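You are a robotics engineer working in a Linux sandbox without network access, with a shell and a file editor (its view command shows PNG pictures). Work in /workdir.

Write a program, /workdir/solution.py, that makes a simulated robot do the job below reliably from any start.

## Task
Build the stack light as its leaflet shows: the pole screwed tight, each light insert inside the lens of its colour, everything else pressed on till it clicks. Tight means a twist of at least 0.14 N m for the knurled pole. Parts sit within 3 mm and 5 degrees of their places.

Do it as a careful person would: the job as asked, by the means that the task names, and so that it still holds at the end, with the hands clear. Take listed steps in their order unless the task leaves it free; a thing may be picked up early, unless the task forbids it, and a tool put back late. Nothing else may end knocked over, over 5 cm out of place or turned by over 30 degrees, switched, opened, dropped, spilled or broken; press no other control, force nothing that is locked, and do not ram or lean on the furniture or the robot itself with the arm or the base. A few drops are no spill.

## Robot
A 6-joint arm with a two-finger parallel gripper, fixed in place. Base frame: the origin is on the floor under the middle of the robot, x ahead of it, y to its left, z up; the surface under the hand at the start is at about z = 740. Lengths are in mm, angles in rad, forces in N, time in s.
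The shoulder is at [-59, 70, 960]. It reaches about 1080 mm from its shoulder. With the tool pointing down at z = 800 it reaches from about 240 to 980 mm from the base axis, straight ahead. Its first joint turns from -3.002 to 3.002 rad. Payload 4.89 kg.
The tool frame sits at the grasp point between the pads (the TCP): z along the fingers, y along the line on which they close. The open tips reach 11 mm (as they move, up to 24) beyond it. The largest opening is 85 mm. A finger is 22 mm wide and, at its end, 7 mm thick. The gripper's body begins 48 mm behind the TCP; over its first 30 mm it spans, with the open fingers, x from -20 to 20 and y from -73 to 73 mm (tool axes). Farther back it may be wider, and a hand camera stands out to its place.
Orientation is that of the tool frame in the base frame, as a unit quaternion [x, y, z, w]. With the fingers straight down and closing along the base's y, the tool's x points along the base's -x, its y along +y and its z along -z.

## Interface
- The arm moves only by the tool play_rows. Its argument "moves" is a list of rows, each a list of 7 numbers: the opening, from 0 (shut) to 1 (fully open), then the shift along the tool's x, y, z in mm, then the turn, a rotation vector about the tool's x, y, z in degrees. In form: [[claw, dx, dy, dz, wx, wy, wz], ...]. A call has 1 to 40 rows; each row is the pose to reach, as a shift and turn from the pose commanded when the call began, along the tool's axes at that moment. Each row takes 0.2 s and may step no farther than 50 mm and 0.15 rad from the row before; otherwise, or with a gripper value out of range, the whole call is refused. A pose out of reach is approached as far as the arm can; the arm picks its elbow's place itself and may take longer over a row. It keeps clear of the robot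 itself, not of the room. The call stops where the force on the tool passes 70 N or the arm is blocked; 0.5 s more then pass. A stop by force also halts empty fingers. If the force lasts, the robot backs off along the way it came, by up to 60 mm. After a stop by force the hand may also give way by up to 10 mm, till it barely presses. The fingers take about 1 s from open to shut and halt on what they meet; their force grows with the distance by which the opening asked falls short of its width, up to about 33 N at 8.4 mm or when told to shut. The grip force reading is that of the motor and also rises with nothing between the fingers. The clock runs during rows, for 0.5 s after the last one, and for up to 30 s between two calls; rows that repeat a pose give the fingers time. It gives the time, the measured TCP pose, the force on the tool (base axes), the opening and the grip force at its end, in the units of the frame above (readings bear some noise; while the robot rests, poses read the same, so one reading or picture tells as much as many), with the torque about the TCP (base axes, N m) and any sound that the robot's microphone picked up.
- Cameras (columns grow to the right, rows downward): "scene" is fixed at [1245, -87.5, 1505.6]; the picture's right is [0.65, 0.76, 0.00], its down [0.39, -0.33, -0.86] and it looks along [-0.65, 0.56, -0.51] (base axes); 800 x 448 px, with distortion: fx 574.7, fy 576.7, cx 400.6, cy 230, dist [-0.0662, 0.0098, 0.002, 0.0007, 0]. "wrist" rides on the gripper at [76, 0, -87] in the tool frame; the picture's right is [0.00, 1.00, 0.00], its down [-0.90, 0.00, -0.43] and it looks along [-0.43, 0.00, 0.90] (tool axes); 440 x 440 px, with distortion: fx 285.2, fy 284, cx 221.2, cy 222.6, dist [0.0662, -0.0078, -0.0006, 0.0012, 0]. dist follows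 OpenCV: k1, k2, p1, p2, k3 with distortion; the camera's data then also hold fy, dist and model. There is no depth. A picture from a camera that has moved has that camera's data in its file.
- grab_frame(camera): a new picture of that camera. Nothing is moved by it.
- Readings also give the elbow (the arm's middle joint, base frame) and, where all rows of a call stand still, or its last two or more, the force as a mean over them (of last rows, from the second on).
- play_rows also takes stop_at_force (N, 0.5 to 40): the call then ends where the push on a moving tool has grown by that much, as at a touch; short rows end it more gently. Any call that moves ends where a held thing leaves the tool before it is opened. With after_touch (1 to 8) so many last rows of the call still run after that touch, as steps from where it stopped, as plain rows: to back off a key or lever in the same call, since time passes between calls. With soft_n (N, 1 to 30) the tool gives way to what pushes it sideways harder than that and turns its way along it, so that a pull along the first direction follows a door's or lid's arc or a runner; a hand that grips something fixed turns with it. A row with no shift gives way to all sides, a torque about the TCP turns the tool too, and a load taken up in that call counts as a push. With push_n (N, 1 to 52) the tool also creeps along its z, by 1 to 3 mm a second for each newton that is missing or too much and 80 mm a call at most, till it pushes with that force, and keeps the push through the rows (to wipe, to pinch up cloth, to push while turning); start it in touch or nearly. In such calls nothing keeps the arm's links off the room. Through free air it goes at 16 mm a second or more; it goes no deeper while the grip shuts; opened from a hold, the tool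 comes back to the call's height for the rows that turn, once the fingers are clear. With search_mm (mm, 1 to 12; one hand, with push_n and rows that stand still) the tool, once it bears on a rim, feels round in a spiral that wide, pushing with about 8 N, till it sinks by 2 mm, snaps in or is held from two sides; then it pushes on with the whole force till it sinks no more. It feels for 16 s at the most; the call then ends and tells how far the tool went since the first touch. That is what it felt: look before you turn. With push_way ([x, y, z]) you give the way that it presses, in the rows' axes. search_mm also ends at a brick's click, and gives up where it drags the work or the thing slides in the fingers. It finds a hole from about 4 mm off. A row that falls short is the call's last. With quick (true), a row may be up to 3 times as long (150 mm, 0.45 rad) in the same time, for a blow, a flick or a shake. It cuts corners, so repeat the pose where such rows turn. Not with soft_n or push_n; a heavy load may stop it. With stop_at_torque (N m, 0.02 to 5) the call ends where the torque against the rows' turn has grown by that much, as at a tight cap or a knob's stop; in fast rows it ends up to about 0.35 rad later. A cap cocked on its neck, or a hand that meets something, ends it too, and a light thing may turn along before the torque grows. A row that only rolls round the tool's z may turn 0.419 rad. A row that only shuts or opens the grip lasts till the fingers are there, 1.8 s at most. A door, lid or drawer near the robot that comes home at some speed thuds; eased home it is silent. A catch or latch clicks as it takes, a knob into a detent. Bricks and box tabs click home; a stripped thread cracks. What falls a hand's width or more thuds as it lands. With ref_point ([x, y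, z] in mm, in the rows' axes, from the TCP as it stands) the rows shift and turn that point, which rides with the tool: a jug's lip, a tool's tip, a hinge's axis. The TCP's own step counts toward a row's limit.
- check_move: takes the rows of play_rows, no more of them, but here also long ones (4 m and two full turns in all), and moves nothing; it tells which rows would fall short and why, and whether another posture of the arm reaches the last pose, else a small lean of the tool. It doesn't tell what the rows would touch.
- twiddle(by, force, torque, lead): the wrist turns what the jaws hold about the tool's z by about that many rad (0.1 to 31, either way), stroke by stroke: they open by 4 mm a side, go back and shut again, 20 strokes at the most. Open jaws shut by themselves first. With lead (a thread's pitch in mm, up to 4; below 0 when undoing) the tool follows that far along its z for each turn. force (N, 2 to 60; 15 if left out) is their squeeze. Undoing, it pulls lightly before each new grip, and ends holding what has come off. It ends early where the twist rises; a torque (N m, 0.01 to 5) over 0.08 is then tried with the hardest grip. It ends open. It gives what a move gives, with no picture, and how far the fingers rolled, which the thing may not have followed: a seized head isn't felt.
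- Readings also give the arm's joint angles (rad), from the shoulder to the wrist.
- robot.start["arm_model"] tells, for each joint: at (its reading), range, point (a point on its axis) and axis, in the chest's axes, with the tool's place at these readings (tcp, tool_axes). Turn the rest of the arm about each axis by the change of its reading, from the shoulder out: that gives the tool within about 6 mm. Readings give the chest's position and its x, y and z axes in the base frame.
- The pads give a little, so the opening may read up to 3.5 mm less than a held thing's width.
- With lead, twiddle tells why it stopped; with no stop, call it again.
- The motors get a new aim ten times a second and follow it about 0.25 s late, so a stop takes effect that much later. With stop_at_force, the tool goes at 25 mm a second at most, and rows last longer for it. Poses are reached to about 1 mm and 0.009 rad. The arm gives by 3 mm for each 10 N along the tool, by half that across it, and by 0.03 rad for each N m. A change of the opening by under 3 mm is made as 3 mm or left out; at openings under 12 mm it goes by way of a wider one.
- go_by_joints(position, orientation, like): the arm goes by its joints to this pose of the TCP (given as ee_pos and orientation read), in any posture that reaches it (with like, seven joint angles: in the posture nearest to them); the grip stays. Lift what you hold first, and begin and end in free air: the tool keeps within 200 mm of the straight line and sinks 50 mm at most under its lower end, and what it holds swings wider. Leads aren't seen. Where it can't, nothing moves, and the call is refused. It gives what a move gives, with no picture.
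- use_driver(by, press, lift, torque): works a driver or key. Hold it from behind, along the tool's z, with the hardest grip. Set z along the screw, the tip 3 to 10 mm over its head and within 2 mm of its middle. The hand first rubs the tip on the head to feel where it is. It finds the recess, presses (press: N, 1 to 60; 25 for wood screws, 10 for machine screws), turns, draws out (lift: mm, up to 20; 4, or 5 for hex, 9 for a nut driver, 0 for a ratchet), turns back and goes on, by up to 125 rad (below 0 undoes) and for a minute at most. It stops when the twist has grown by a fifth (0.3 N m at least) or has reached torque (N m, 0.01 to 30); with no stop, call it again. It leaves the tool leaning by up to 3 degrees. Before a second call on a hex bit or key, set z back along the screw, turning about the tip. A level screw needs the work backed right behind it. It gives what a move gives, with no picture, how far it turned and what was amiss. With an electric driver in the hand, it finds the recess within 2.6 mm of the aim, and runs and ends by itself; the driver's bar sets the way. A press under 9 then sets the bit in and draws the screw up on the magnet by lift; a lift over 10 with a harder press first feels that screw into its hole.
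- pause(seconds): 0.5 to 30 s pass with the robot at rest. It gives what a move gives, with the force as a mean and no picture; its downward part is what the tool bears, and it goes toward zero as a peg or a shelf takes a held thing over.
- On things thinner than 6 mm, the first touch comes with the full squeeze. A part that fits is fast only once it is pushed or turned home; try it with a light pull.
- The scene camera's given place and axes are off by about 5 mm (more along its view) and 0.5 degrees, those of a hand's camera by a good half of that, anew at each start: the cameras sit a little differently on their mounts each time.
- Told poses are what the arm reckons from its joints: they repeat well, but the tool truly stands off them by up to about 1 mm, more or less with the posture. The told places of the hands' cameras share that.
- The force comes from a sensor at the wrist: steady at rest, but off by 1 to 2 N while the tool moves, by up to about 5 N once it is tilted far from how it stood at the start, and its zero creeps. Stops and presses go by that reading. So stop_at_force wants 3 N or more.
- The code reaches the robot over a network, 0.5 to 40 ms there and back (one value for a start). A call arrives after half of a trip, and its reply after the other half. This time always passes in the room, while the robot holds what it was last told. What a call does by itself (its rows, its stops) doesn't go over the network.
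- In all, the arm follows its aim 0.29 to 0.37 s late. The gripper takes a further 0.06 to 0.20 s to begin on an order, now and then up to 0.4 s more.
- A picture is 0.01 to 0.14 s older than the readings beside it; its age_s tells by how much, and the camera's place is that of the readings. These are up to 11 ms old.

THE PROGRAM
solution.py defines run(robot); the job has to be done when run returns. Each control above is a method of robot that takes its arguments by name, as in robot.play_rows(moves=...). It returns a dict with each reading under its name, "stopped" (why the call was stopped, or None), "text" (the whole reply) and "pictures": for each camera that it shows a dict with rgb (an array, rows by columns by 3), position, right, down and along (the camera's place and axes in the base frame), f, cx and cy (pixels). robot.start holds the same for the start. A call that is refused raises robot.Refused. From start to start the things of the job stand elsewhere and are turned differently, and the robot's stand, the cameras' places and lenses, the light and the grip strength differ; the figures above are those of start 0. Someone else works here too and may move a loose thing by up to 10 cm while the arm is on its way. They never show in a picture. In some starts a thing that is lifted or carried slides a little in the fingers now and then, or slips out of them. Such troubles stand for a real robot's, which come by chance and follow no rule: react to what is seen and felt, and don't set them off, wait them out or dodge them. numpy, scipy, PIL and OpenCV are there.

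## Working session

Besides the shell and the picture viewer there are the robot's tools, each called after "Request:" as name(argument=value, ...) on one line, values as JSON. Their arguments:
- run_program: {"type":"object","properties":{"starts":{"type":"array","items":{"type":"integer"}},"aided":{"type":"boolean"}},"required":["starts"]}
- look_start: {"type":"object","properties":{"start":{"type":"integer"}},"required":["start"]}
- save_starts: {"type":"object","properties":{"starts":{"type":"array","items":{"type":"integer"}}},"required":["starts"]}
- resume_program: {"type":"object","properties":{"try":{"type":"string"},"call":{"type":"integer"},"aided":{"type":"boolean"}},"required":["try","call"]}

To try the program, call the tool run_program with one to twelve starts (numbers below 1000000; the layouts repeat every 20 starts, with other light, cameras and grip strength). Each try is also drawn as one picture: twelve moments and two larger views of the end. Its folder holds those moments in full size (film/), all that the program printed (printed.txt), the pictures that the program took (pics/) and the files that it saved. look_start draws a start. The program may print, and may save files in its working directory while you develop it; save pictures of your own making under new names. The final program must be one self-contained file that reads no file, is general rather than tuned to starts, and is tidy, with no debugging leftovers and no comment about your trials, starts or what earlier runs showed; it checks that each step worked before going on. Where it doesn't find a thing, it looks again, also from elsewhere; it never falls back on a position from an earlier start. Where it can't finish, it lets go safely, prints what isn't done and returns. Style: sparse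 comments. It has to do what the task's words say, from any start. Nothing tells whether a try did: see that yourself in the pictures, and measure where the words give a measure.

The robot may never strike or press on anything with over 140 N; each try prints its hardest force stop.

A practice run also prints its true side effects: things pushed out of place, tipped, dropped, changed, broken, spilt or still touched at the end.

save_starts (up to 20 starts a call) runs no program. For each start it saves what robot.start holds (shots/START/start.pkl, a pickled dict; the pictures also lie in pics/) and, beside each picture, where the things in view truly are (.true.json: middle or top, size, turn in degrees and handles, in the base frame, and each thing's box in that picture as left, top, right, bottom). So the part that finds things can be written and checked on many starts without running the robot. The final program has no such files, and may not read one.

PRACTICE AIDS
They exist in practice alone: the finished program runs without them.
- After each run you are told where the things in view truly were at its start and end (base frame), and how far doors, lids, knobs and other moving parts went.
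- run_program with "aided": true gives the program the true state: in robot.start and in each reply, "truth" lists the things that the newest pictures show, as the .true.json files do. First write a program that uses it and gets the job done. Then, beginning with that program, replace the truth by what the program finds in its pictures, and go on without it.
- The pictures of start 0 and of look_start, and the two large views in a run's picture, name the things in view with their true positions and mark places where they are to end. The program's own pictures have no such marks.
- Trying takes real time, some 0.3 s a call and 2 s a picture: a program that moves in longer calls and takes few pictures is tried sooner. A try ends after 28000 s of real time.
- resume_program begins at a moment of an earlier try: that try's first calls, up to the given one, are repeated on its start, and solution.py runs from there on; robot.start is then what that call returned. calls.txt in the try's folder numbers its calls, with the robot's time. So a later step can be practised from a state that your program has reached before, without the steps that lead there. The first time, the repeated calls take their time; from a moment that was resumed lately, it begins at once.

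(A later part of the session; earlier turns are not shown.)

View /workdir/view/scene_0.png

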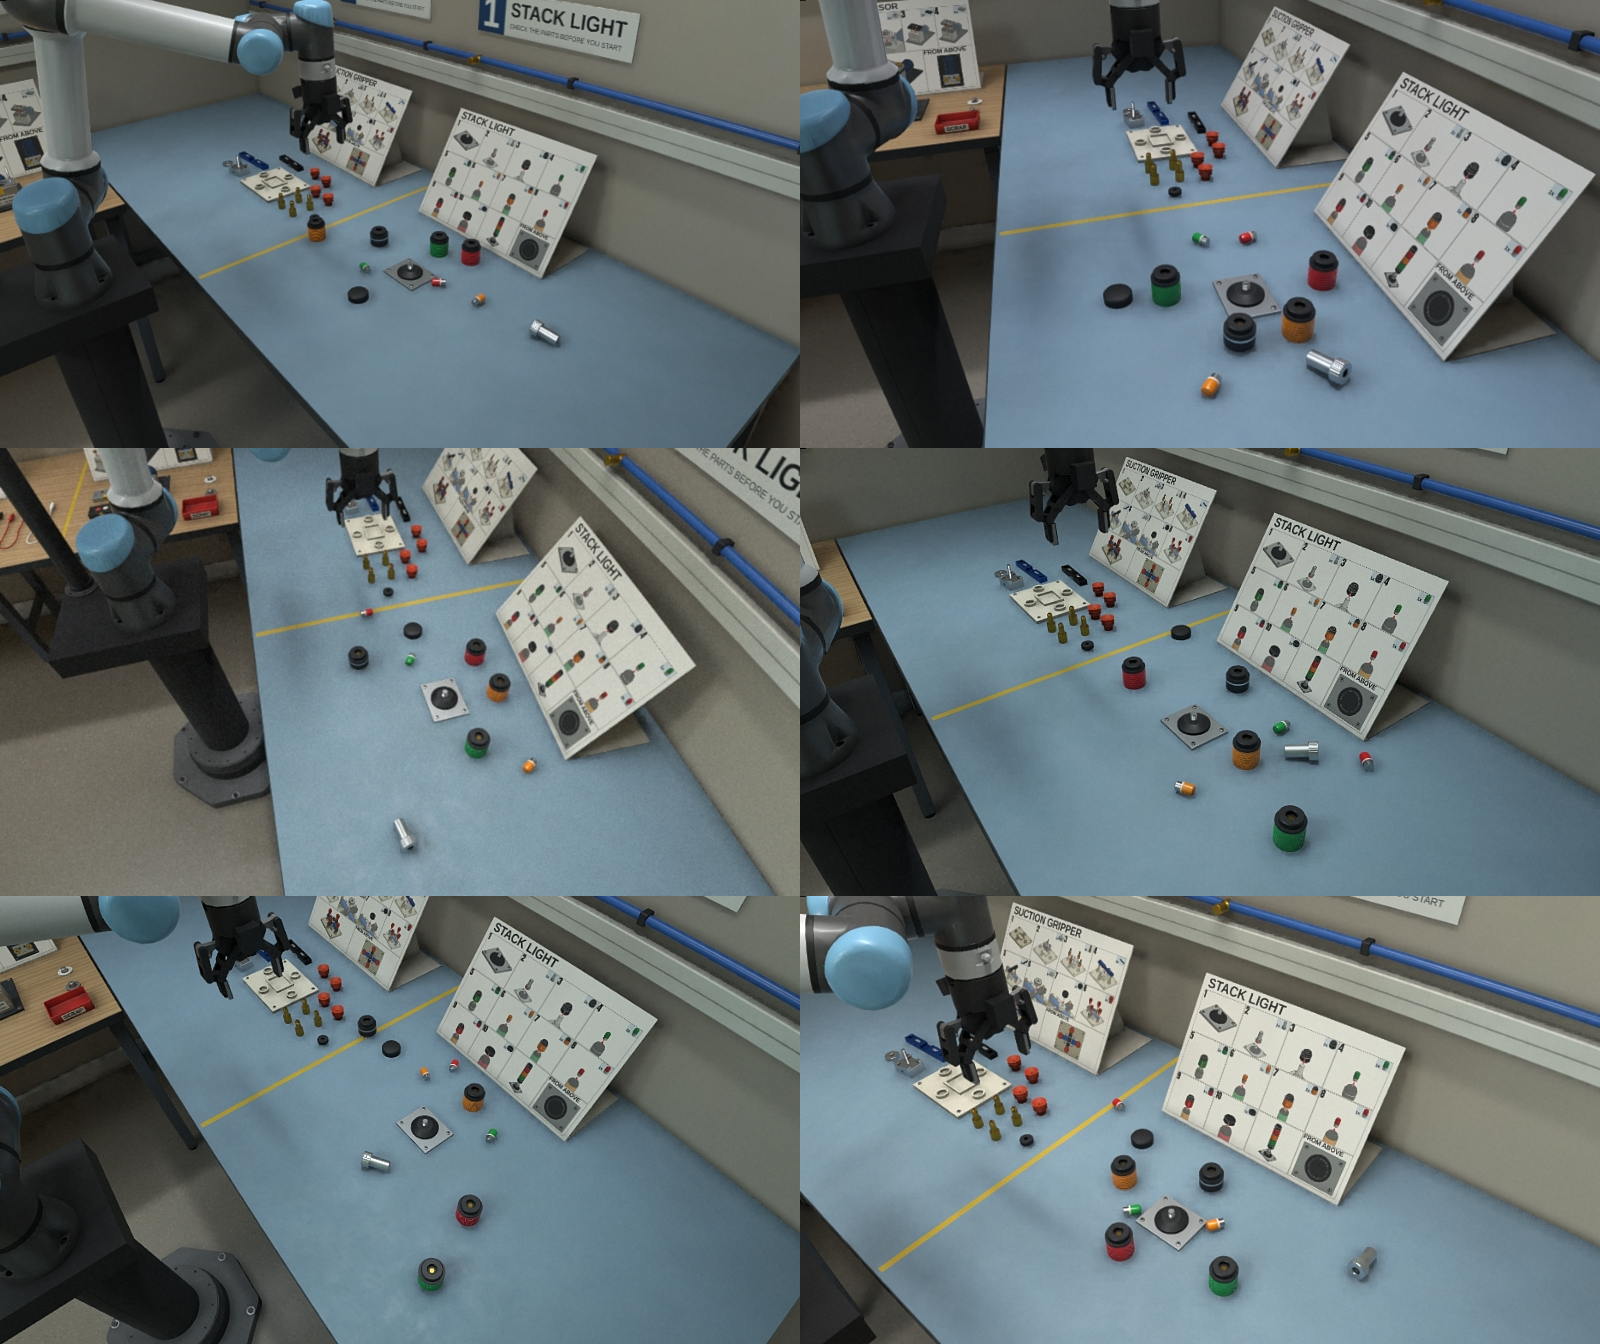

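View /workdir/view/leaf0.png

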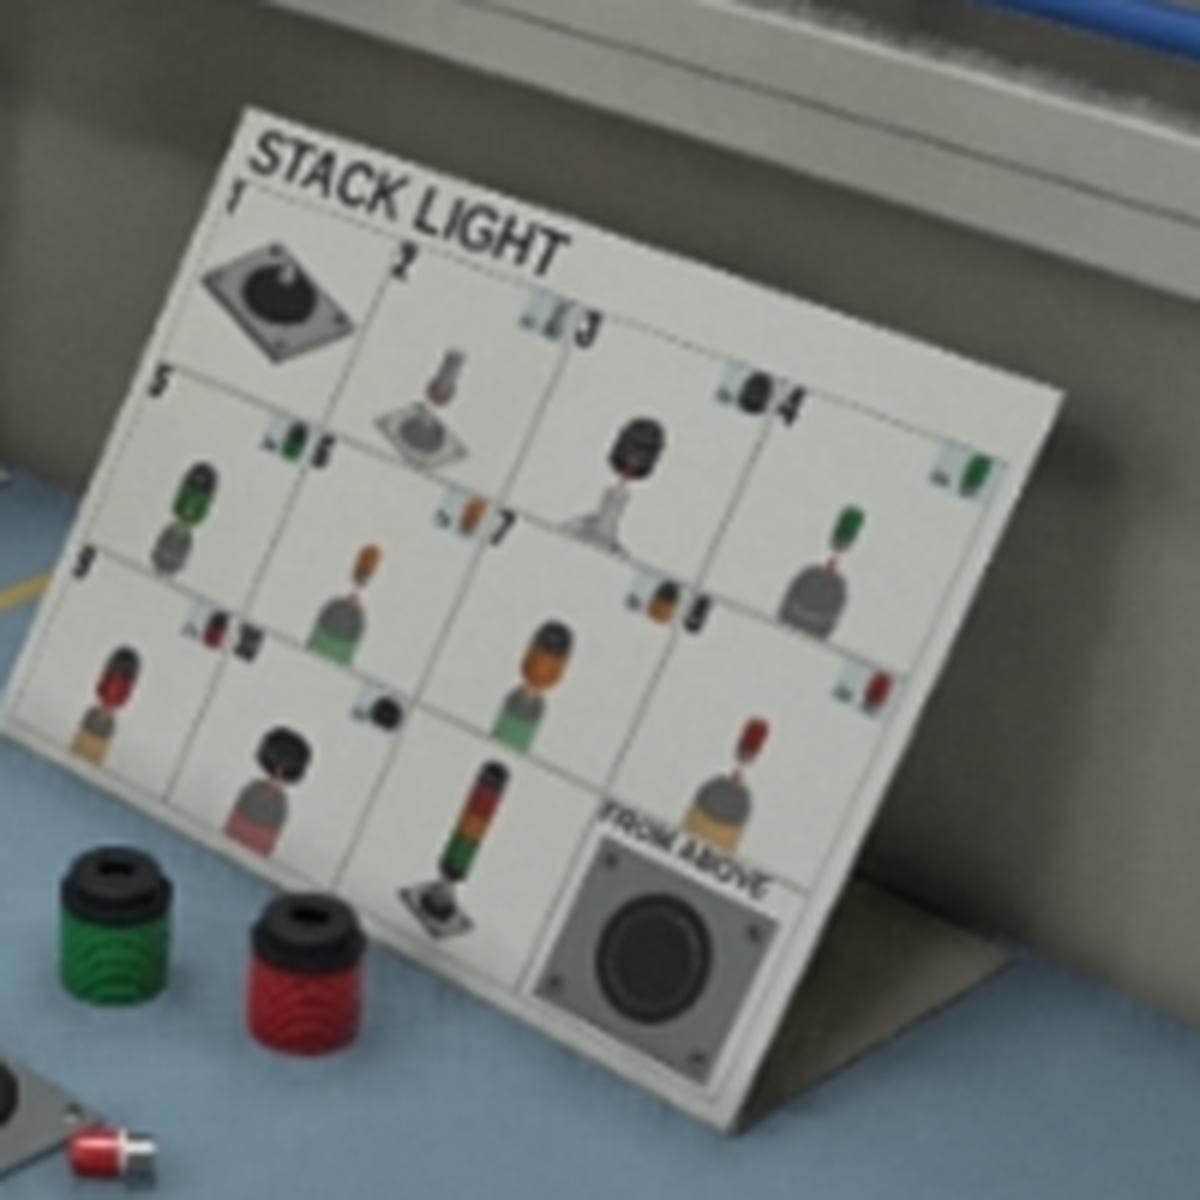

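View /workdir/view/scene_6.png

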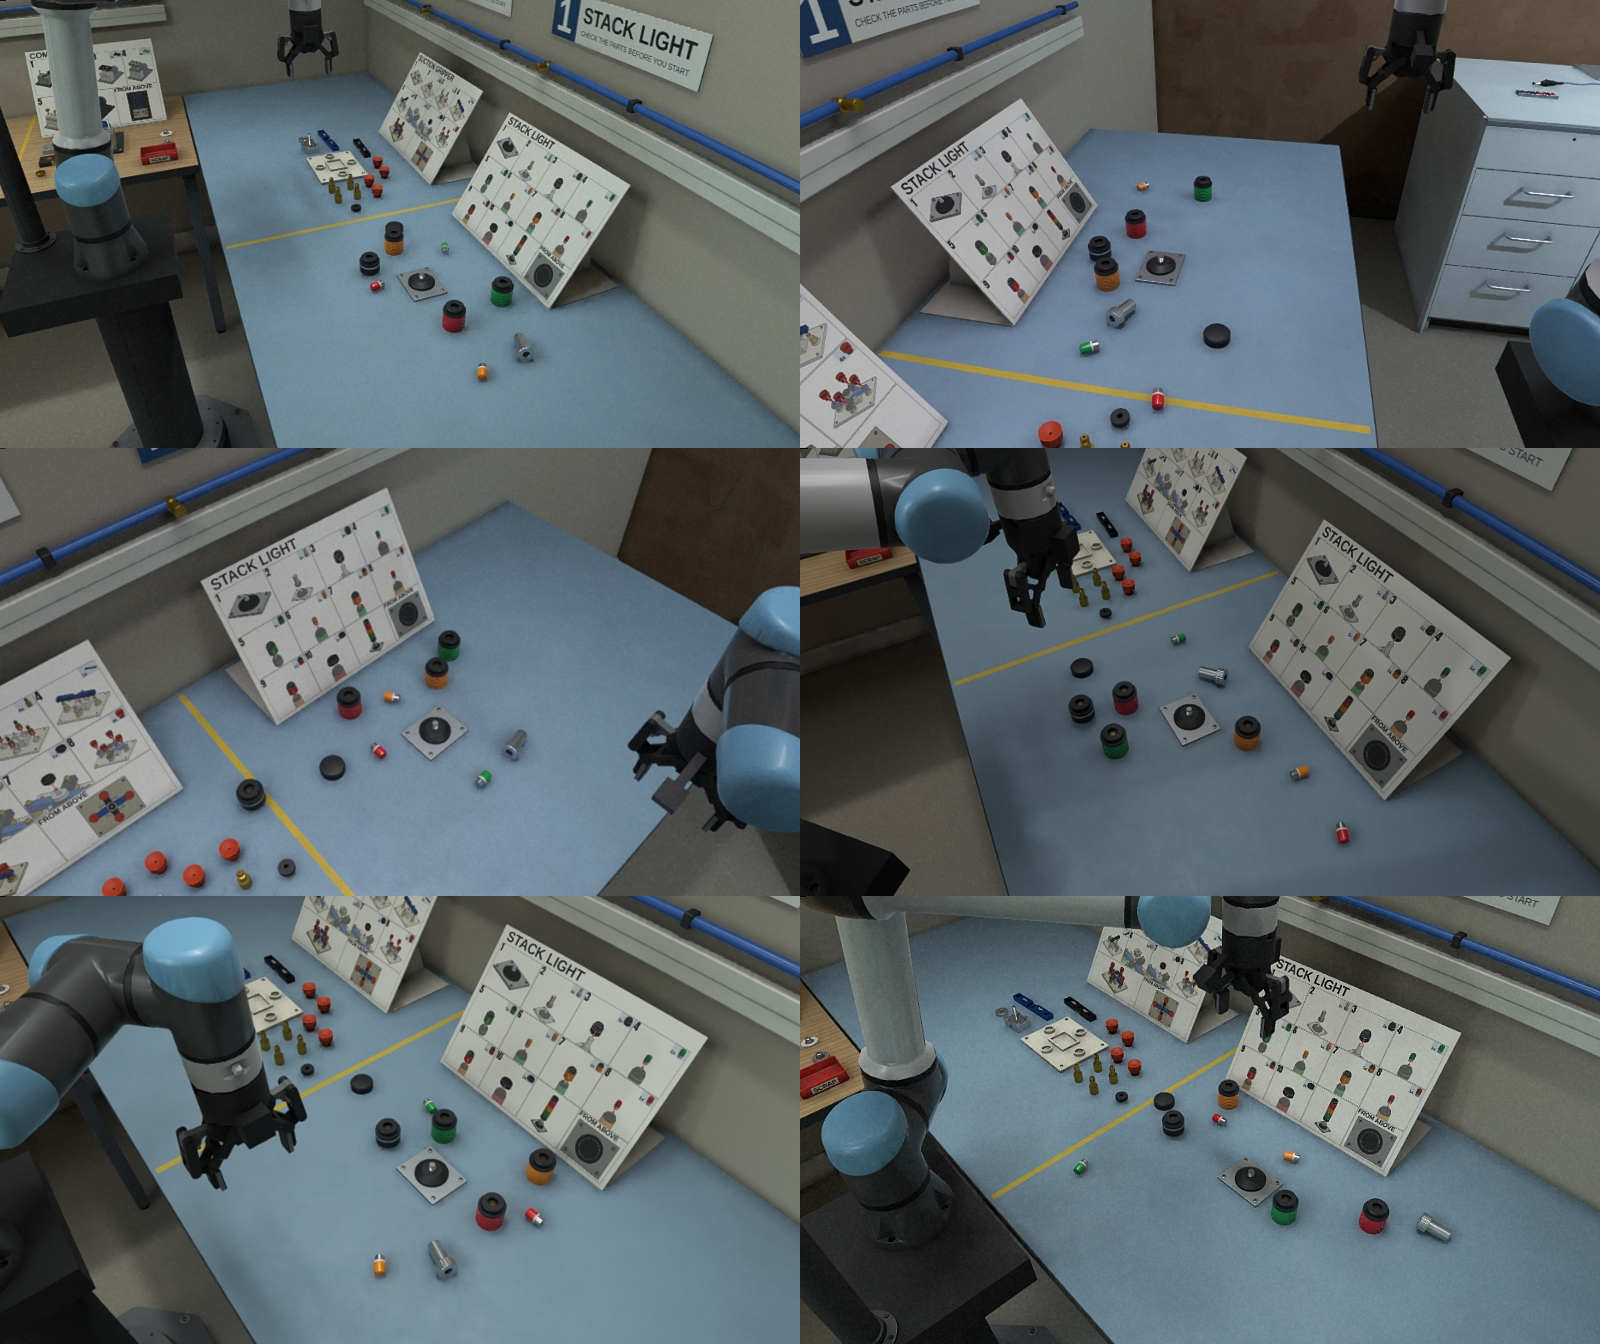

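View /workdir/view/scene_12.png

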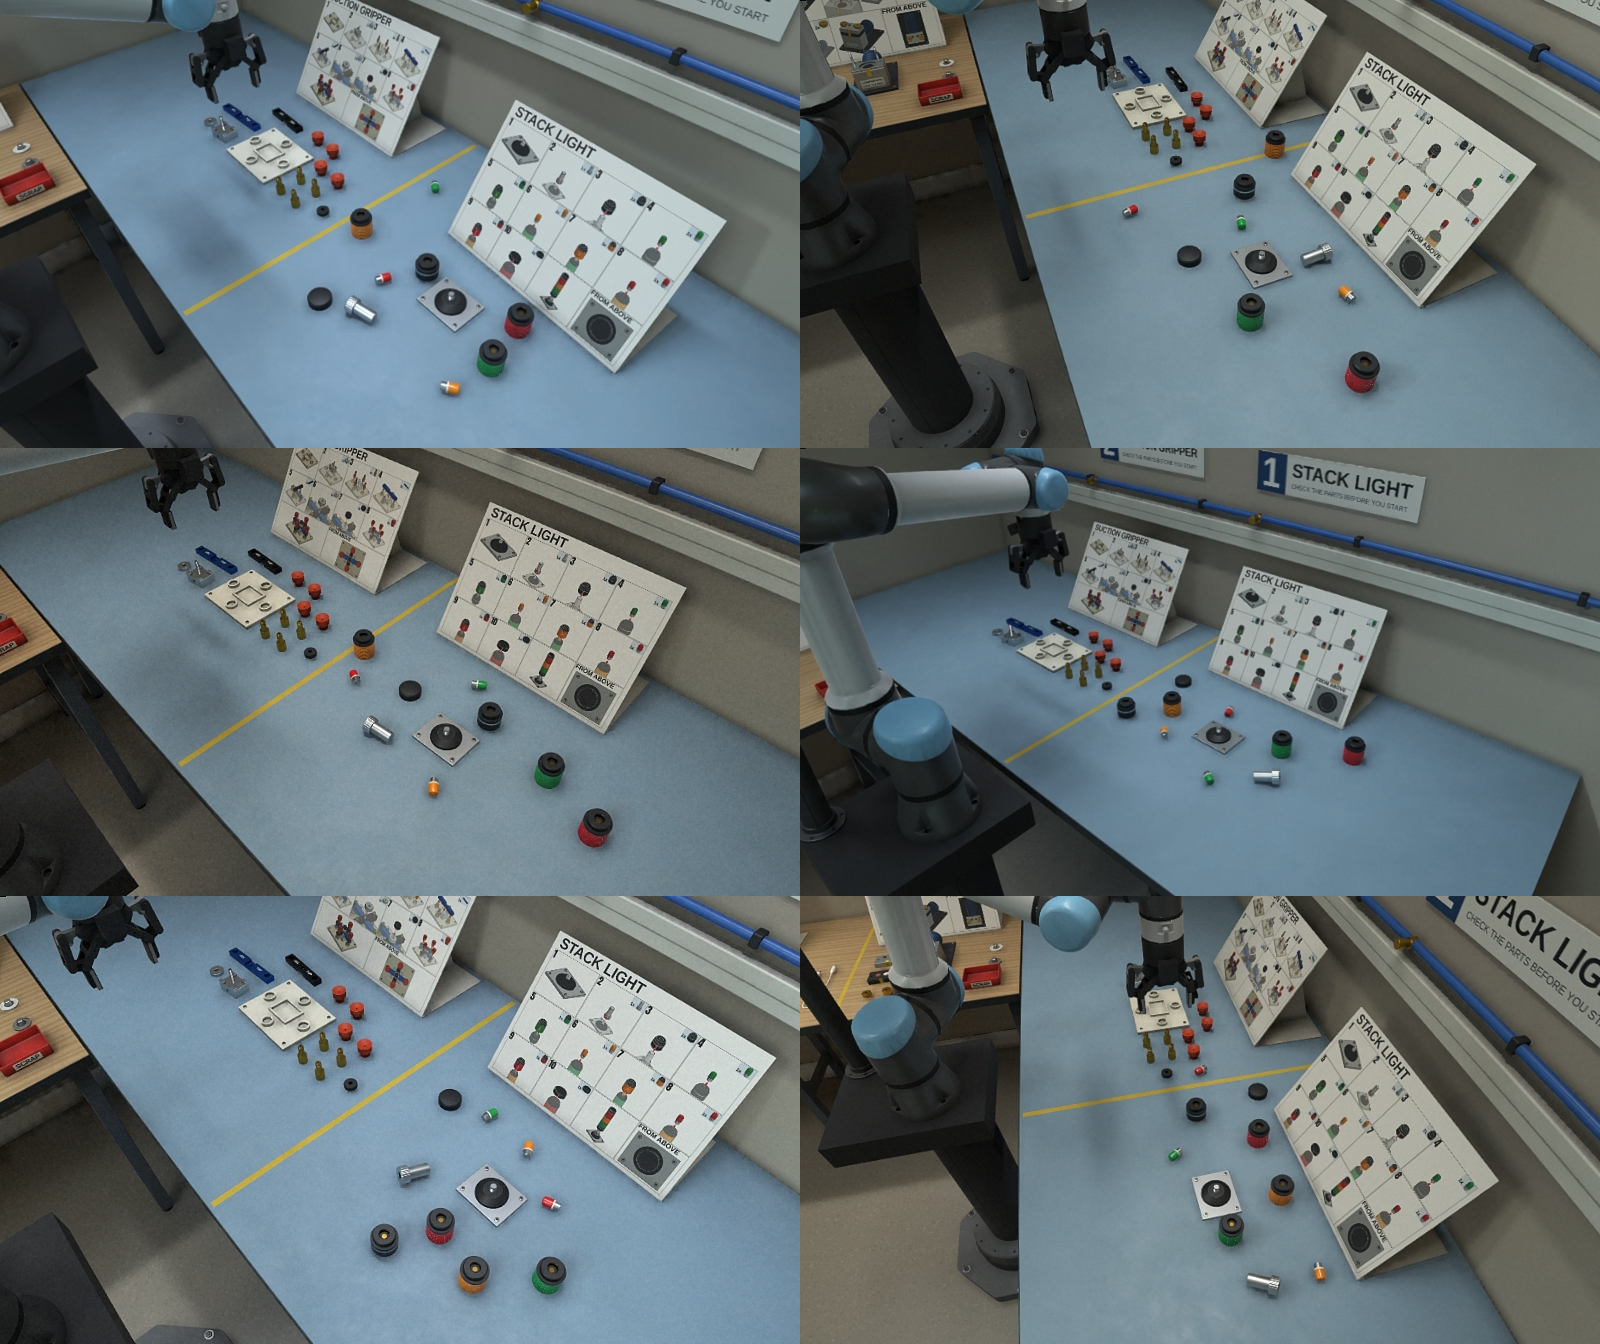

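View /workdir/view/wrists.png

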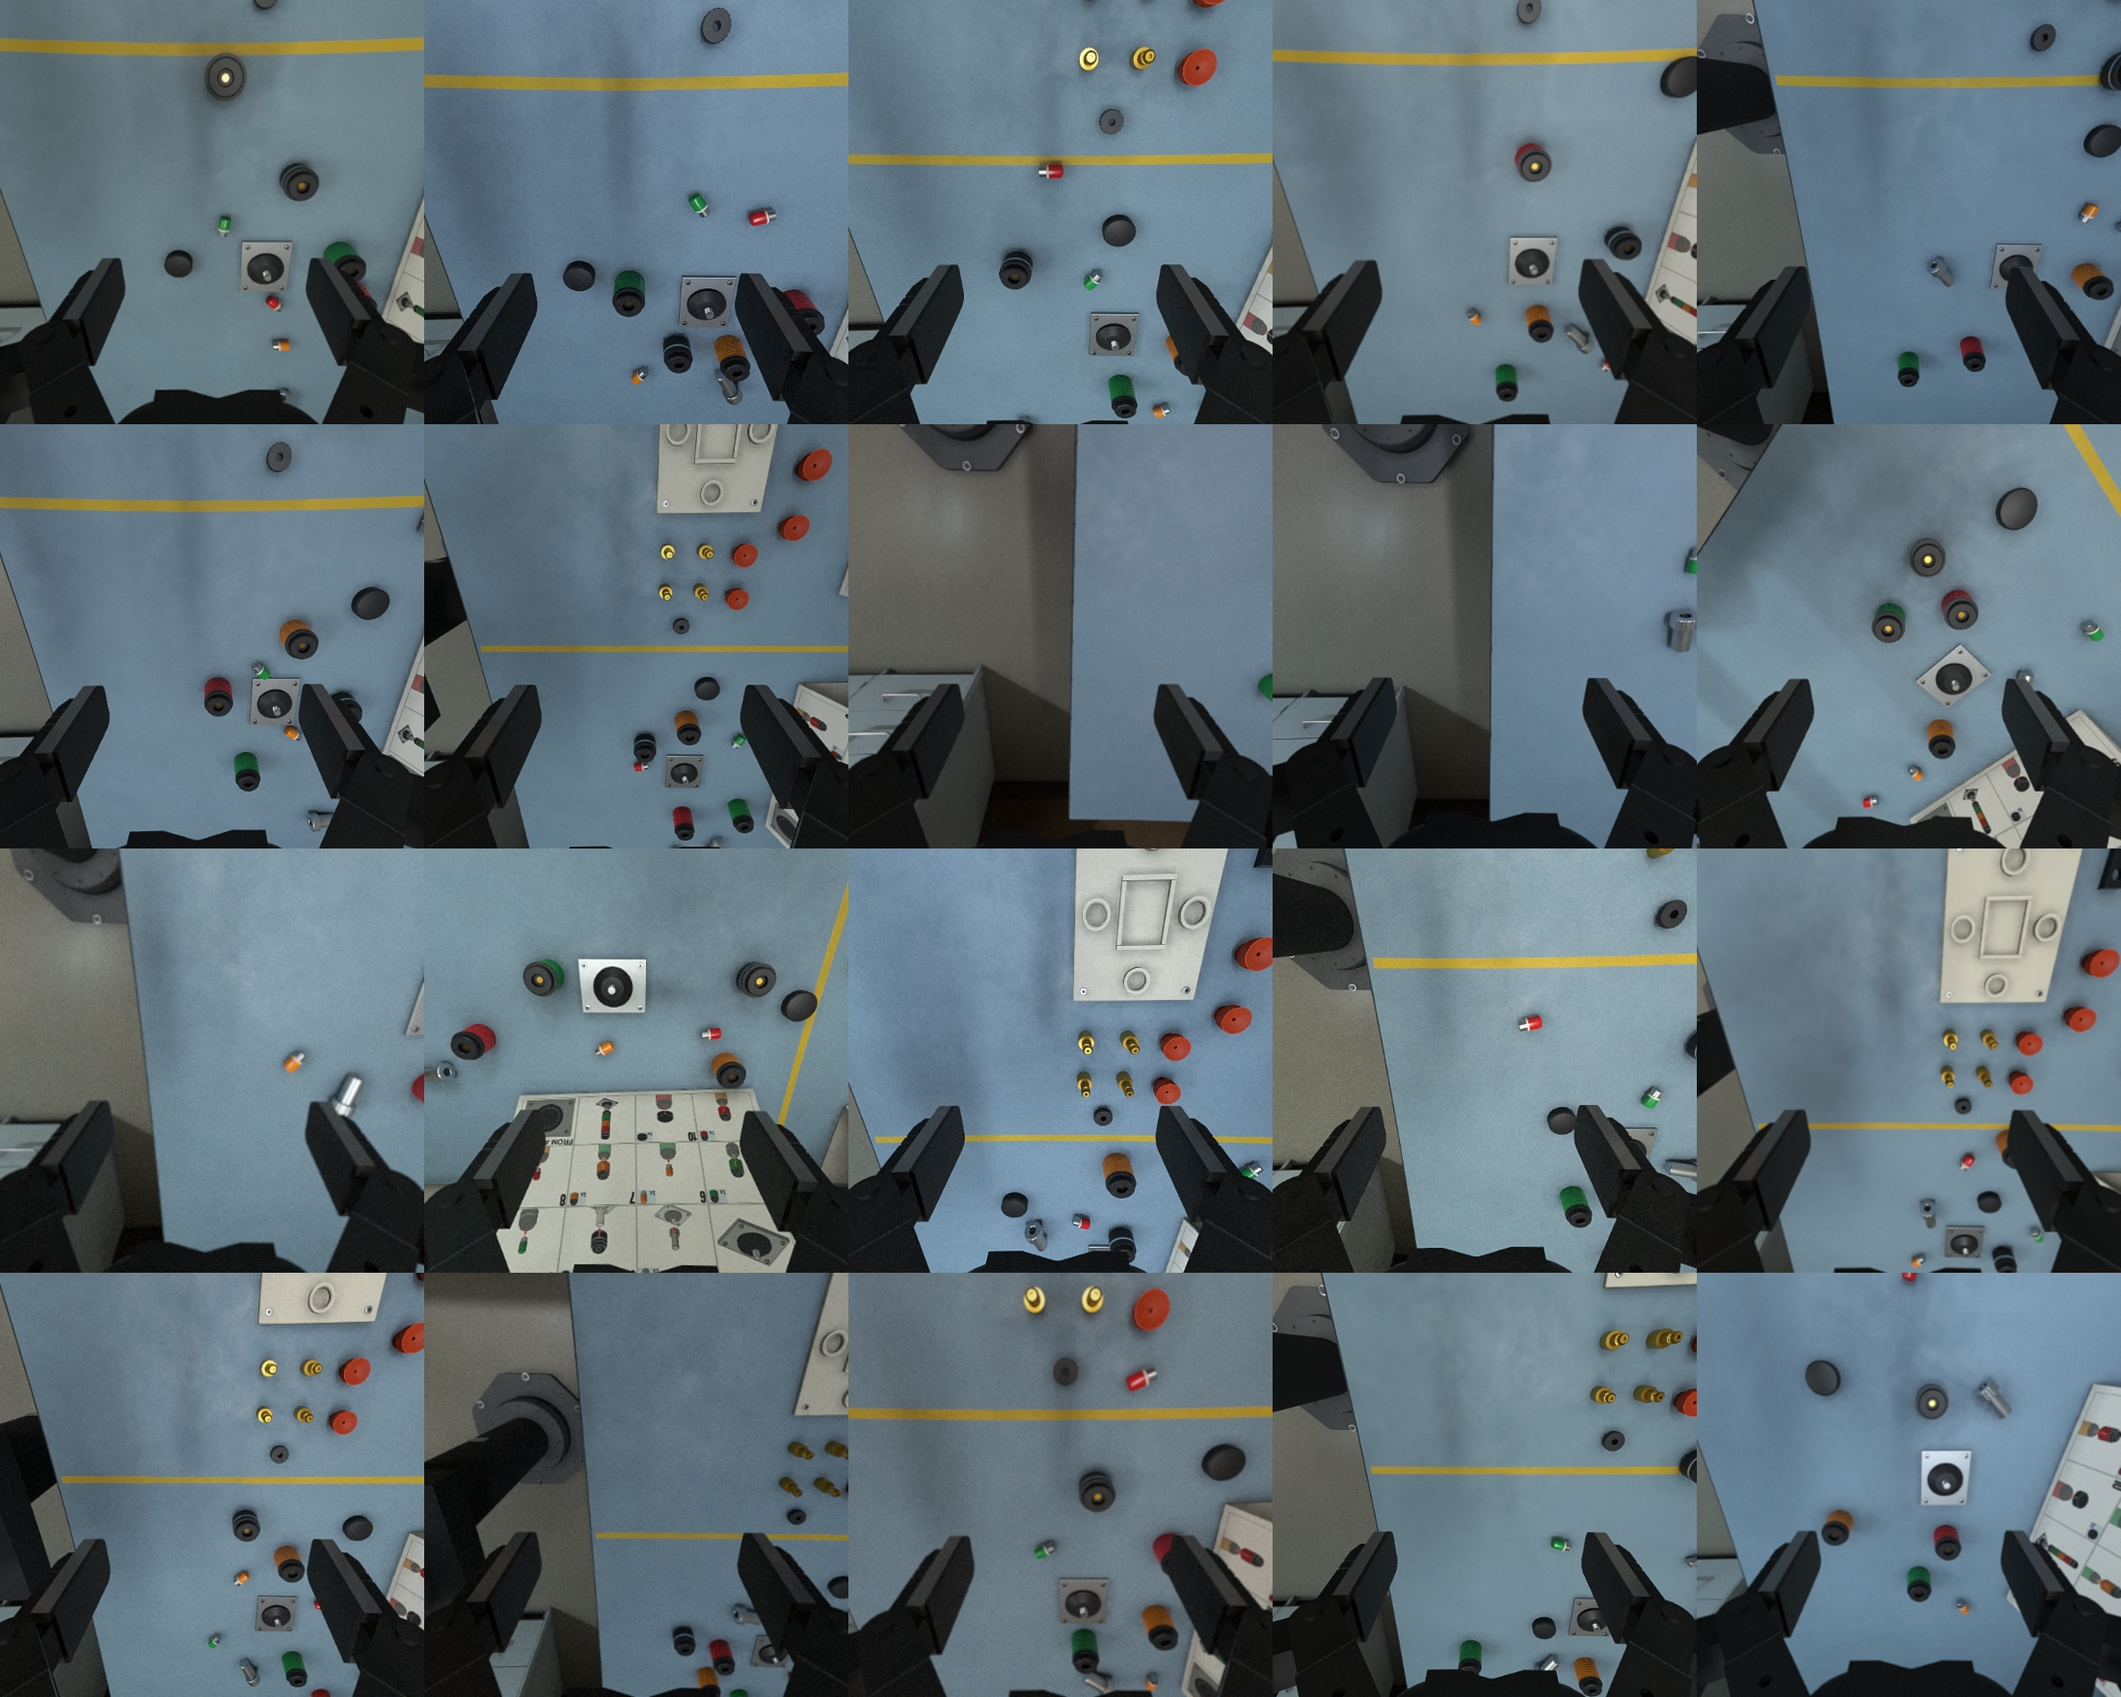

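```bash
cd /workdir; python3 -c "
import pickle,json,numpy as np
np.set_printoptions(suppress=True,precision=2,linewidth=200)
for i in range(20):
    d=pickle.load(open(f'shots/{i}/start.pkl','rb'))
    s=d['pictures']['scene'];w=d['pictures']['wrist']
    print(i,d['ee_pos'],d['orientation'],'chest',d['chest position'],d['chest axes'][0],'cam',s['position'],s['f'],'w',w['position']-d['ee_pos'],w['along'],w['f'],w['dist'][:2], d['joint angles'])
    T=json.load(open(f'shots/{i}/pics/000_scene.true.json'))['things']
    print('    ',' '.join('%s(%d,%d,%d|%d,%d)'%(''.join(x[0] for x in t['name'].split()),*t['centre'],t['yaw'],t['tilt']) for t in T if not any(k in t['name'] for k in ('cup','nut'))))
"
```

```text
0 [223.8, 540.6, 1026.4] [0.0, 1.0, 0.0, 0.0] chest [-0.1, -0.1, 959.8] [1.0, -0.0002, 0.0] cam [1245.   -87.5 1505.6] 574.7 w [-77.2  -0.4  85.9] [ 0.43 -0.   -0.9 ] 285.2 [ 0.07 -0.01] [1.037, 0.171, 0.0, 1.684, 1.857, 1.571, 1.037]
     kp(760,685,754|10,97) btb(266,656,761|46,0) gli(340,556,749|-8,90) gl(394,740,766|-91,0) oli(595,667,749|-85,90) ol(140,553,766|113,0) rli(493,646,749|48,90) rl(470,773,766|62,0) btc(411,483,748|98,0)
1 [136.8, 519.4, 995.4] [0.0, 1.0, 0.0, 0.0] chest [0.0, -0.1, 959.9] [1.0, -0.0002, 0.0] cam [1040.4  380.4 1313. ] 574.7 w [-76.9  -0.3  86.2] [ 0.43 -0.   -0.9 ] 285.2 [ 0.07 -0.01] [1.166, 0.103, 0.0, 1.847, 1.95, 1.571, 1.168]
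     kp(549,677,754|-150,97) btb(463,584,761|120,0) gli(201,599,749|37,90) gl(334,506,766|-149,0) oli(536,521,749|138,90) ol(466,671,766|95,0) rli(219,681,749|105,90) rl(368,756,766|143,0) btc(317,432,748|8,0)
2 [147.1, 536.6, 1004.6] [0.0, 1.0, 0.0, 0.0] chest [0.1, 0.0, 960.2] [1.0, -0.0002, 0.0] cam [ 996.8  377.2 1579.2] 460.4 w [-76.   -0.5  86.3] [ 0.43 -0.   -0.9 ] 285.2 [ 0.07 -0.01] [1.161, 0.14, 0.0, 1.782, 1.92, 1.571, 1.161]
     kp(732,458,754|-172,97) btb(319,470,761|0,0) gli(347,585,749|143,90) gl(600,648,766|135,0) oli(669,733,749|120,90) ol(486,742,766|151,0) rli(172,524,749|-89,90) rl(379,731,766|-87,0) btc(260,617,748|-39,0)
3 [112.0, 491.4, 1062.2] [0.0, 1.0, 0.0, 0.0] chest [0.1, -0.1, 959.9] [1.0, -0.0002, 0.0] cam [ 977.8  111.  1393.7] 574.7 w [-77.2   0.4  85.9] [ 0.43 -0.   -0.9 ] 285.2 [ 0.07 -0.01] [1.19, -0.019, 0.0, 1.796, 1.777, 1.571, 1.192]
     kp(491,674,754|-134,97) btb(272,715,761|154,0) gli(421,694,749|92,90) gl(607,536,766|62,0) oli(443,471,749|-150,90) ol(443,593,766|16,0) rli(570,748,749|-29,90) rl(137,561,766|-2,0) btc(36,743,748|-168,0)
4 [38.8, 528.0, 1084.7] [0.001, 1.0, -0.001, -0.001] chest [0.1, -0.1, 959.9] [1.0, -0.0002, 0.0] cam [ 689.7  324.4 1576.8] 472.0 w [-77.1   0.7  86. ] [ 0.43 -0.   -0.9 ] 285.2 [ 0.07 -0.01] [1.354, 0.056, 0.0, 1.662, 1.716, 1.571, 1.356]
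     kp(279,589,754|36,97) btb(-50,803,761|-139,0) gli(375,822,749|-68,90) gl(524,527,766|31,0) oli(155,823,749|-17,90) ol(283,854,766|-131,0) rli(177,892,749|-59,90) rl(475,661,766|15,0) btc(40,811,748|44,0)
5 [137.7, 463.1, 1044.6] [0.001, 1.0, 0.001, -0.001] chest [0.1, 0.1, 960.1] [1.0, -0.0002, 0.0] cam [ 798.9  100.3 1536.5] 574.7 w [-76.1   0.6  86.2] [ 0.43  0.   -0.9 ] 285.2 [ 0.07 -0.01] [1.114, -0.072, 0.0, 1.894, 1.824, 1.567, 1.115]
     kp(674,701,754|87,97) btb(370,689,761|-59,0) gli(302,547,749|-131,90) gl(515,532,766|118,0) oli(436,614,749|57,90) ol(238,595,766|103,0) rli(80,740,749|-12,90) rl(342,477,766|-16,0) btc(190,695,748|170,0)
6 [-146.2, 522.0, 1095.8] [-0.001, 1.0, 0.0, 0.0] chest [-0.0, 0.0, 960.2] [1.0, 0.0, 0.0] cam [1238.5  184.7 1530.3] 574.7 w [-77.1   0.3  86.4] [ 0.43 -0.   -0.9 ] 285.2 [ 0.07 -0.01] [1.705, 0.131, 0.0, 1.55, 1.681, 1.571, 1.705]
     kp(580,718,754|162,97) btb(230,537,761|-106,0) gli(222,731,749|-24,90) gl(433,760,766|-16,0) oli(605,618,749|149,90) ol(172,620,766|-45,0) rli(297,529,749|103,90) rl(465,630,766|180,0) btc(92,653,748|-132,0)
7 [406.1, 317.7, 1077.6] [0.0, 1.0, 0.0, 0.0] chest [-0.2, 0.2, 960.0] [1.0, -0.0002, 0.0] cam [-441.6  502.9 1342.9] 495.6 w [-75.5  -0.6  86.1] [ 0.43  0.   -0.9 ] 285.2 [ 0.07 -0.01] [0.454, -0.086, 0.0, 1.82, 1.733, 1.571, 0.452]
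     kp(171,758,754|-22,97) btb(336,859,761|-57,0) gli(82,787,749|-57,90) gl(622,693,766|-68,0) oli(636,853,749|-39,90) ol(254,814,766|174,0) rli(4,650,749|12,90) rl(436,811,766|61,0) btc(149,585,748|-64,0)
8 [368.8, 281.0, 1024.9] [0.0, 1.0, 0.0, -0.001] chest [-0.0, 0.0, 960.1] [1.0, -0.0002, 0.0] cam [ -87.8  256.2 1624.3] 574.7 w [-76.6   1.   86. ] [ 0.43 -0.   -0.9 ] 285.2 [ 0.07 -0.01] [0.412, -0.19, 0.0, 2.046, 1.855, 1.571, 0.412]
     kp(455,552,754|-30,97) btb(40,787,761|-111,0) gli(359,544,749|-175,90) gl(533,800,766|-86,0) oli(363,788,749|-57,90) ol(461,764,766|137,0) rli(263,712,749|89,90) rl(287,823,766|60,0) btc(180,742,748|-144,0)
9 [311.5, 462.0, 1040.6] [0.0, 1.0, 0.0, 0.0] chest [-0.1, 0.0, 960.0] [1.0, 0.0002, 0.0] cam [ 695.1  -39.3 1509.7] 518.2 w [-75.5  -0.2  86.4] [ 0.43 -0.   -0.9 ] 285.2 [ 0.07 -0.01] [0.815, 0.072, 0.0, 1.761, 1.833, 1.571, 0.813]
     kp(505,646,754|171,97) btb(295,485,761|-24,0) gli(405,731,749|-139,90) gl(385,433,766|27,0) oli(709,471,749|-141,90) ol(606,516,766|-22,0) rli(793,379,749|108,90) rl(365,531,766|17,0) btc(241,594,748|-122,0)
10 [317.8, 383.0, 1008.6] [0.0, 1.0, 0.0, 0.0] chest [0.1, -0.0, 959.8] [1.0, -0.0002, 0.0] cam [ 757.2  250.9 1545.2] 574.7 w [-77.1  -0.4  86.1] [ 0.43 -0.   -0.9 ] 285.2 [ 0.07 -0.01] [0.684, -0.063, 0.0, 1.983, 1.92, 1.571, 0.684]
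     kp(456,578,754|164,97) btb(209,664,761|145,0) gli(197,775,749|170,90) gl(262,754,766|68,0) oli(406,497,749|143,90) ol(436,824,766|174,0) rli(494,749,749|5,90) rl(448,692,766|151,0) btc(64,709,748|164,0)
11 [574.8, -278.9, 1089.9] [0.001, 1.0, 0.0, 0.0] chest [0.1, -0.0, 960.0] [1.0, -0.0004, 0.0] cam [   9.2 -771.3 1579.2] 574.7 w [-76.8  -0.6  85.9] [ 0.43 -0.   -0.9 ] 285.2 [ 0.07 -0.01] [-0.726, 0.192, 0.0, 1.496, 1.686, 1.571, -0.726]
     kp(722,-628,754|-77,97) btb(563,-114,761|165,0) gli(359,-71,749|19,90) gl(559,-416,766|-131,0) oli(675,-338,749|-60,90) ol(708,-133,766|17,0) rli(649,-164,749|-82,90) rl(659,-540,766|60,0) btc(605,-37,748|18,0) sll(857,-283,873|-88,0)
12 [-59.5, 584.1, 996.9] [0.002, 1.0, 0.0, 0.001] chest [-0.0, 0.1, 959.9] [1.0, -0.0002, 0.0] cam [ 855.5  207.6 1519.7] 527.4 w [-76.4  -1.1  85.7] [ 0.43  0.   -0.9 ] 285.2 [ 0.07 -0.01] [1.546, 0.265, 0.0, 1.648, 1.913, 1.573, 1.55]
     kp(380,538,754|16,97) btb(388,694,761|157,0) gli(217,884,749|140,90) gl(605,633,766|-91,0) oli(592,550,749|-146,90) ol(212,673,766|110,0) rli(345,619,749|-111,90) rl(587,725,766|-91,0) btc(303,500,748|-100,0)
13 [100.2, 480.8, 1022.9] [0.0, 1.0, 0.0, 0.0] chest [-0.1, 0.0, 959.9] [1.0, -0.0002, 0.0] cam [1015.8  330.2 1512. ] 574.7 w [-76.8  -0.4  86.3] [ 0.43 -0.   -0.9 ] 285.2 [ 0.07 -0.01] [1.206, -0.023, 0.0, 1.904, 1.881, 1.571, 1.206]
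     kp(401,824,754|-93,97) btb(171,789,761|-125,0) gli(259,739,749|160,90) gl(480,647,766|-145,0) oli(501,828,749|12,90) ol(62,921,766|143,0) rli(137,546,749|-76,90) rl(653,751,766|28,0) btc(303,608,748|-91,0)
14 [-224.0, 556.8, 1046.6] [0.0, 1.0, 0.0, 0.0] chest [-0.0, 0.1, 960.2] [1.0, -0.0002, 0.0] cam [ 697.8  161.4 1555.7] 551.2 w [-77.1  -0.4  86.3] [ 0.43  0.   -0.9 ] 285.2 [ 0.07 -0.01] [1.827, 0.302, 0.0, 1.468, 1.77, 1.571, 1.827]
     kp(223,596,754|79,97) btb(354,761,761|-87,0) gli(283,822,749|-148,90) gl(506,733,766|-175,0) oli(376,576,749|129,90) ol(39,733,766|40,0) rli(85,662,749|-26,90) rl(621,691,766|30,0) btc(191,715,748|-147,0)
15 [-150.0, 439.2, 1075.9] [0.0, 1.0, 0.0, 0.0] chest [-0.0, -0.0, 960.1] [1.0, 0.0, 0.0] cam [ 931.6 -261.4 1584.3] 574.7 w [-76.7   0.5  86.1] [ 0.43  0.   -0.9 ] 285.2 [ 0.07 -0.01] [1.738, -0.044, 0.0, 1.784, 1.742, 1.571, 1.738]
     kp(442,526,754|-150,97) btb(37,499,761|155,0) gli(347,447,749|146,90) gl(413,625,766|119,0) oli(167,499,749|-42,90) ol(117,580,766|-9,0) rli(232,664,749|107,90) rl(549,711,766|-100,0) btc(50,696,748|-37,0)
16 [-215.6, 422.6, 1078.7] [0.0, 1.0, 0.0, 0.0] chest [-0.0, -0.0, 959.9] [1.0, -0.0002, 0.0] cam [ 586.8  268.8 1623.5] 574.7 w [-77.   -0.7  86.2] [ 0.43  0.   -0.9 ] 285.2 [ 0.07 -0.01] [1.88, -0.002, 0.0, 1.737, 1.737, 1.571, 1.88]
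     kp(200,649,754|69,97) btb(267,523,761|81,0) gli(200,848,749|-100,90) gl(487,676,766|148,0) oli(303,842,749|-60,90) ol(406,588,766|33,0) rli(403,786,749|21,90) rl(311,607,766|9,0) btc(121,818,748|14,0)
17 [121.7, 544.4, 995.2] [0.0, 1.0, 0.001, -0.001] chest [-0.0, -0.0, 960.1] [1.0, -0.0002, 0.0] cam [ 891.6  421.3 1546.1] 470.3 w [-75.8  -0.9  86.2] [ 0.43  0.   -0.9 ] 285.2 [ 0.07 -0.01] [1.21, 0.155, 0.0, 1.789, 1.944, 1.569, 1.211]
     kp(618,608,754|-122,97) btb(205,585,761|-40,0) gli(309,515,749|121,90) gl(511,579,766|51,0) oli(622,713,749|170,90) ol(452,700,766|-127,0) rli(71,628,749|113,90) rl(306,699,766|-129,0) btc(171,744,748|-17,0)
18 [31.0, 520.4, 1037.2] [0.0, 1.0, -0.001, 0.0] chest [-0.0, 0.1, 960.1] [1.0, -0.0002, 0.0] cam [ 859.2  247.8 1510.2] 539.5 w [-75.5   0.3  86.2] [ 0.43 -0.   -0.9 ] 285.2 [ 0.07 -0.01] [1.367, 0.061, 0.0, 1.78, 1.84, 1.571, 1.367]
     kp(559,649,754|144,97) btb(98,820,761|-87,0) gli(242,644,749|75,90) gl(516,486,766|-154,0) oli(720,784,749|4,90) ol(565,730,766|131,0) rli(272,875,749|-76,90) rl(433,833,766|-175,0) btc(448,634,748|22,0)
19 [264.3, 567.1, 1074.9] [0.0, 1.0, 0.0, 0.0] chest [-0.1, 0.0, 959.8] [1.0, -0.0002, 0.0] cam [-333.1  480.7 1411.4] 508.5 w [-75.8  -0.7  85.9] [ 0.43 -0.   -0.9 ] 285.2 [ 0.07 -0.01] [1.0, 0.237, 0.0, 1.478, 1.714, 1.571, 1.002]
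     kp(243,688,754|46,97) btb(243,597,761|-23,0) gli(41,650,749|41,90) gl(584,583,766|104,0) oli(661,676,749|-149,90) ol(454,440,766|-100,0) rli(90,569,749|164,90) rl(486,632,766|-164,0) btc(213,445,748|116,0) sll(447,889,873|-8,0)
```

```bash
mkdir -p /workdir/dev && cd /workdir && cat > dev/base0.py <<'EOF'
import numpy as np, cv2, pickle
from scipy.spatial.transform import Rotation as Rot
np.set_printoptions(suppress=True, precision=2, linewidth=200)
def rz(a): return Rot.from_rotvec([0,0,a]).as_matrix()
def ry(a): return Rot.from_rotvec([0,a,0]).as_matrix()
DOWN=np.diag([-1.,1,-1])
def tool(yaw,tilt=0): return rz(yaw)@DOWN@ry(tilt)
class Arm:
    def __init__(s,robot):
        s.r=robot; s.take(robot.start); s.claw=1.0; s.shots=[]; s.truth={}
        s.tr(robot.start)
    def tr(s,o):
        t=o.get('truth')
        if t is not None:
            if isinstance(t,dict): t=t.get('things',t)
            for x in t: s.truth[x['name']]=x
    def take(s,o):
        s.o=o; s.p=np.array(o['ee_pos'],float); s.R=Rot.from_quat(o['orientation']).as_matrix()
        if hasattr(s,'truth'): s.tr(o)
        return o
    def rows(s,p,R,step=45,turn=0.14,claw=None):
        d=s.R.T@(np.array(p)-s.p); w=Rot.from_matrix(s.R.T@R).as_rotvec()
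        n=int(max(1,np.ceil(np.linalg.norm(d)/step),np.ceil(np.linalg.norm(w)/turn)))
        return [[s.claw,*(d*k/n),*np.degrees(w*k/n)] for k in range(1,n+1)]
    def go(s,p,R=None,step=45,turn=.14,**kw):
        R=s.R if R is None else R
        while True:
            rows=s.rows(p,R,step,turn)
            o=s.take(s.r.play_rows(moves=[[float(x) for x in r] for r in rows[:40]],**kw))
            if len(rows)<=40 or o['stopped']: break
        print('go',np.array(p),'err',s.p-p,np.degrees(Rot.from_matrix(s.R@R.T).as_rotvec()),'t',o['time'],'F',o['ft_force'],o['stopped'],list(o.get('pictures',{})))
        return o
    def grip(s,c,n=1):
        s.claw=c
        o=s.take(s.r.play_rows(moves=[[c,0,0,0,0,0,0]]*n)); print('grip',c,o['opening'],o['grasp_force'],o['ft_force'],o['time']); return o
    def shot(s,name,cam='wrist'):
        o=s.r.grab_frame(camera=cam); s.tr(o)
        pic=o['pictures'][cam]
        s.shots.append(dict(name=name,pic=pic,p=s.p.copy(),R=s.R.copy(),truth=o.get('truth'),opening=s.o['opening']))
        cv2.imwrite(f'v_{len(s.shots):02d}_{name}.png',pic['rgb'][...,::-1])
        return o
    def save(s): pickle.dump(s.shots,open('shots.pkl','wb'))
    def lookat(s,t,dist,yaw,tilt):
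        R=tool(yaw,tilt); a=R@np.array([-.431,0,.902]); c=np.array(t)-a*dist
        return s.go(c-R@np.array([76,0,-87.]),R)
EOF
cat dev/base0.py > solution.py; cat >> solution.py <<'EOF'
def run(robot):
    a=Arm(robot)
    print(robot.start.keys()); print(robot.start['truth'])
    T=dict(a.truth)
    foot=np.array([412,625,750.])
    o=a.go([foot[0],foot[1],950],tool(0)); print(o['text']); print(o.keys())
    o=a.shot('foot_hi'); print(o['text']); print(o.keys())
    for yaw in (0,1.57):
        a.go([foot[0],foot[1],830],tool(yaw)); a.shot('foot')
    a.go([foot[0],foot[1],900],tool(0))
    for n in ['knurled pole','orange light insert','green light insert','black terminal base','orange lens','black top cover']:
        c=np.array(T[n]['centre']); top=T[n]['foot_top_z'][1]
        a.go([c[0],c[1],900],tool(0))
        a.go([c[0]+35,c[1],top+35],tool(0)); a.shot(n.replace(' ','_'))
        a.go([c[0]+35,c[1],900],tool(0))
    a.go([440,560,950],tool(1.57,0))
    a.lookat([440,860,870],330,1.57,-0.6); a.shot('leaflet')
    a.lookat([360,880,900],200,1.57,-0.6); a.shot('leaflet')
    a.lookat([500,880,900],200,1.57,-0.6); a.shot('leaflet')
    a.save()
EOF
```

```text
(no output)
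```

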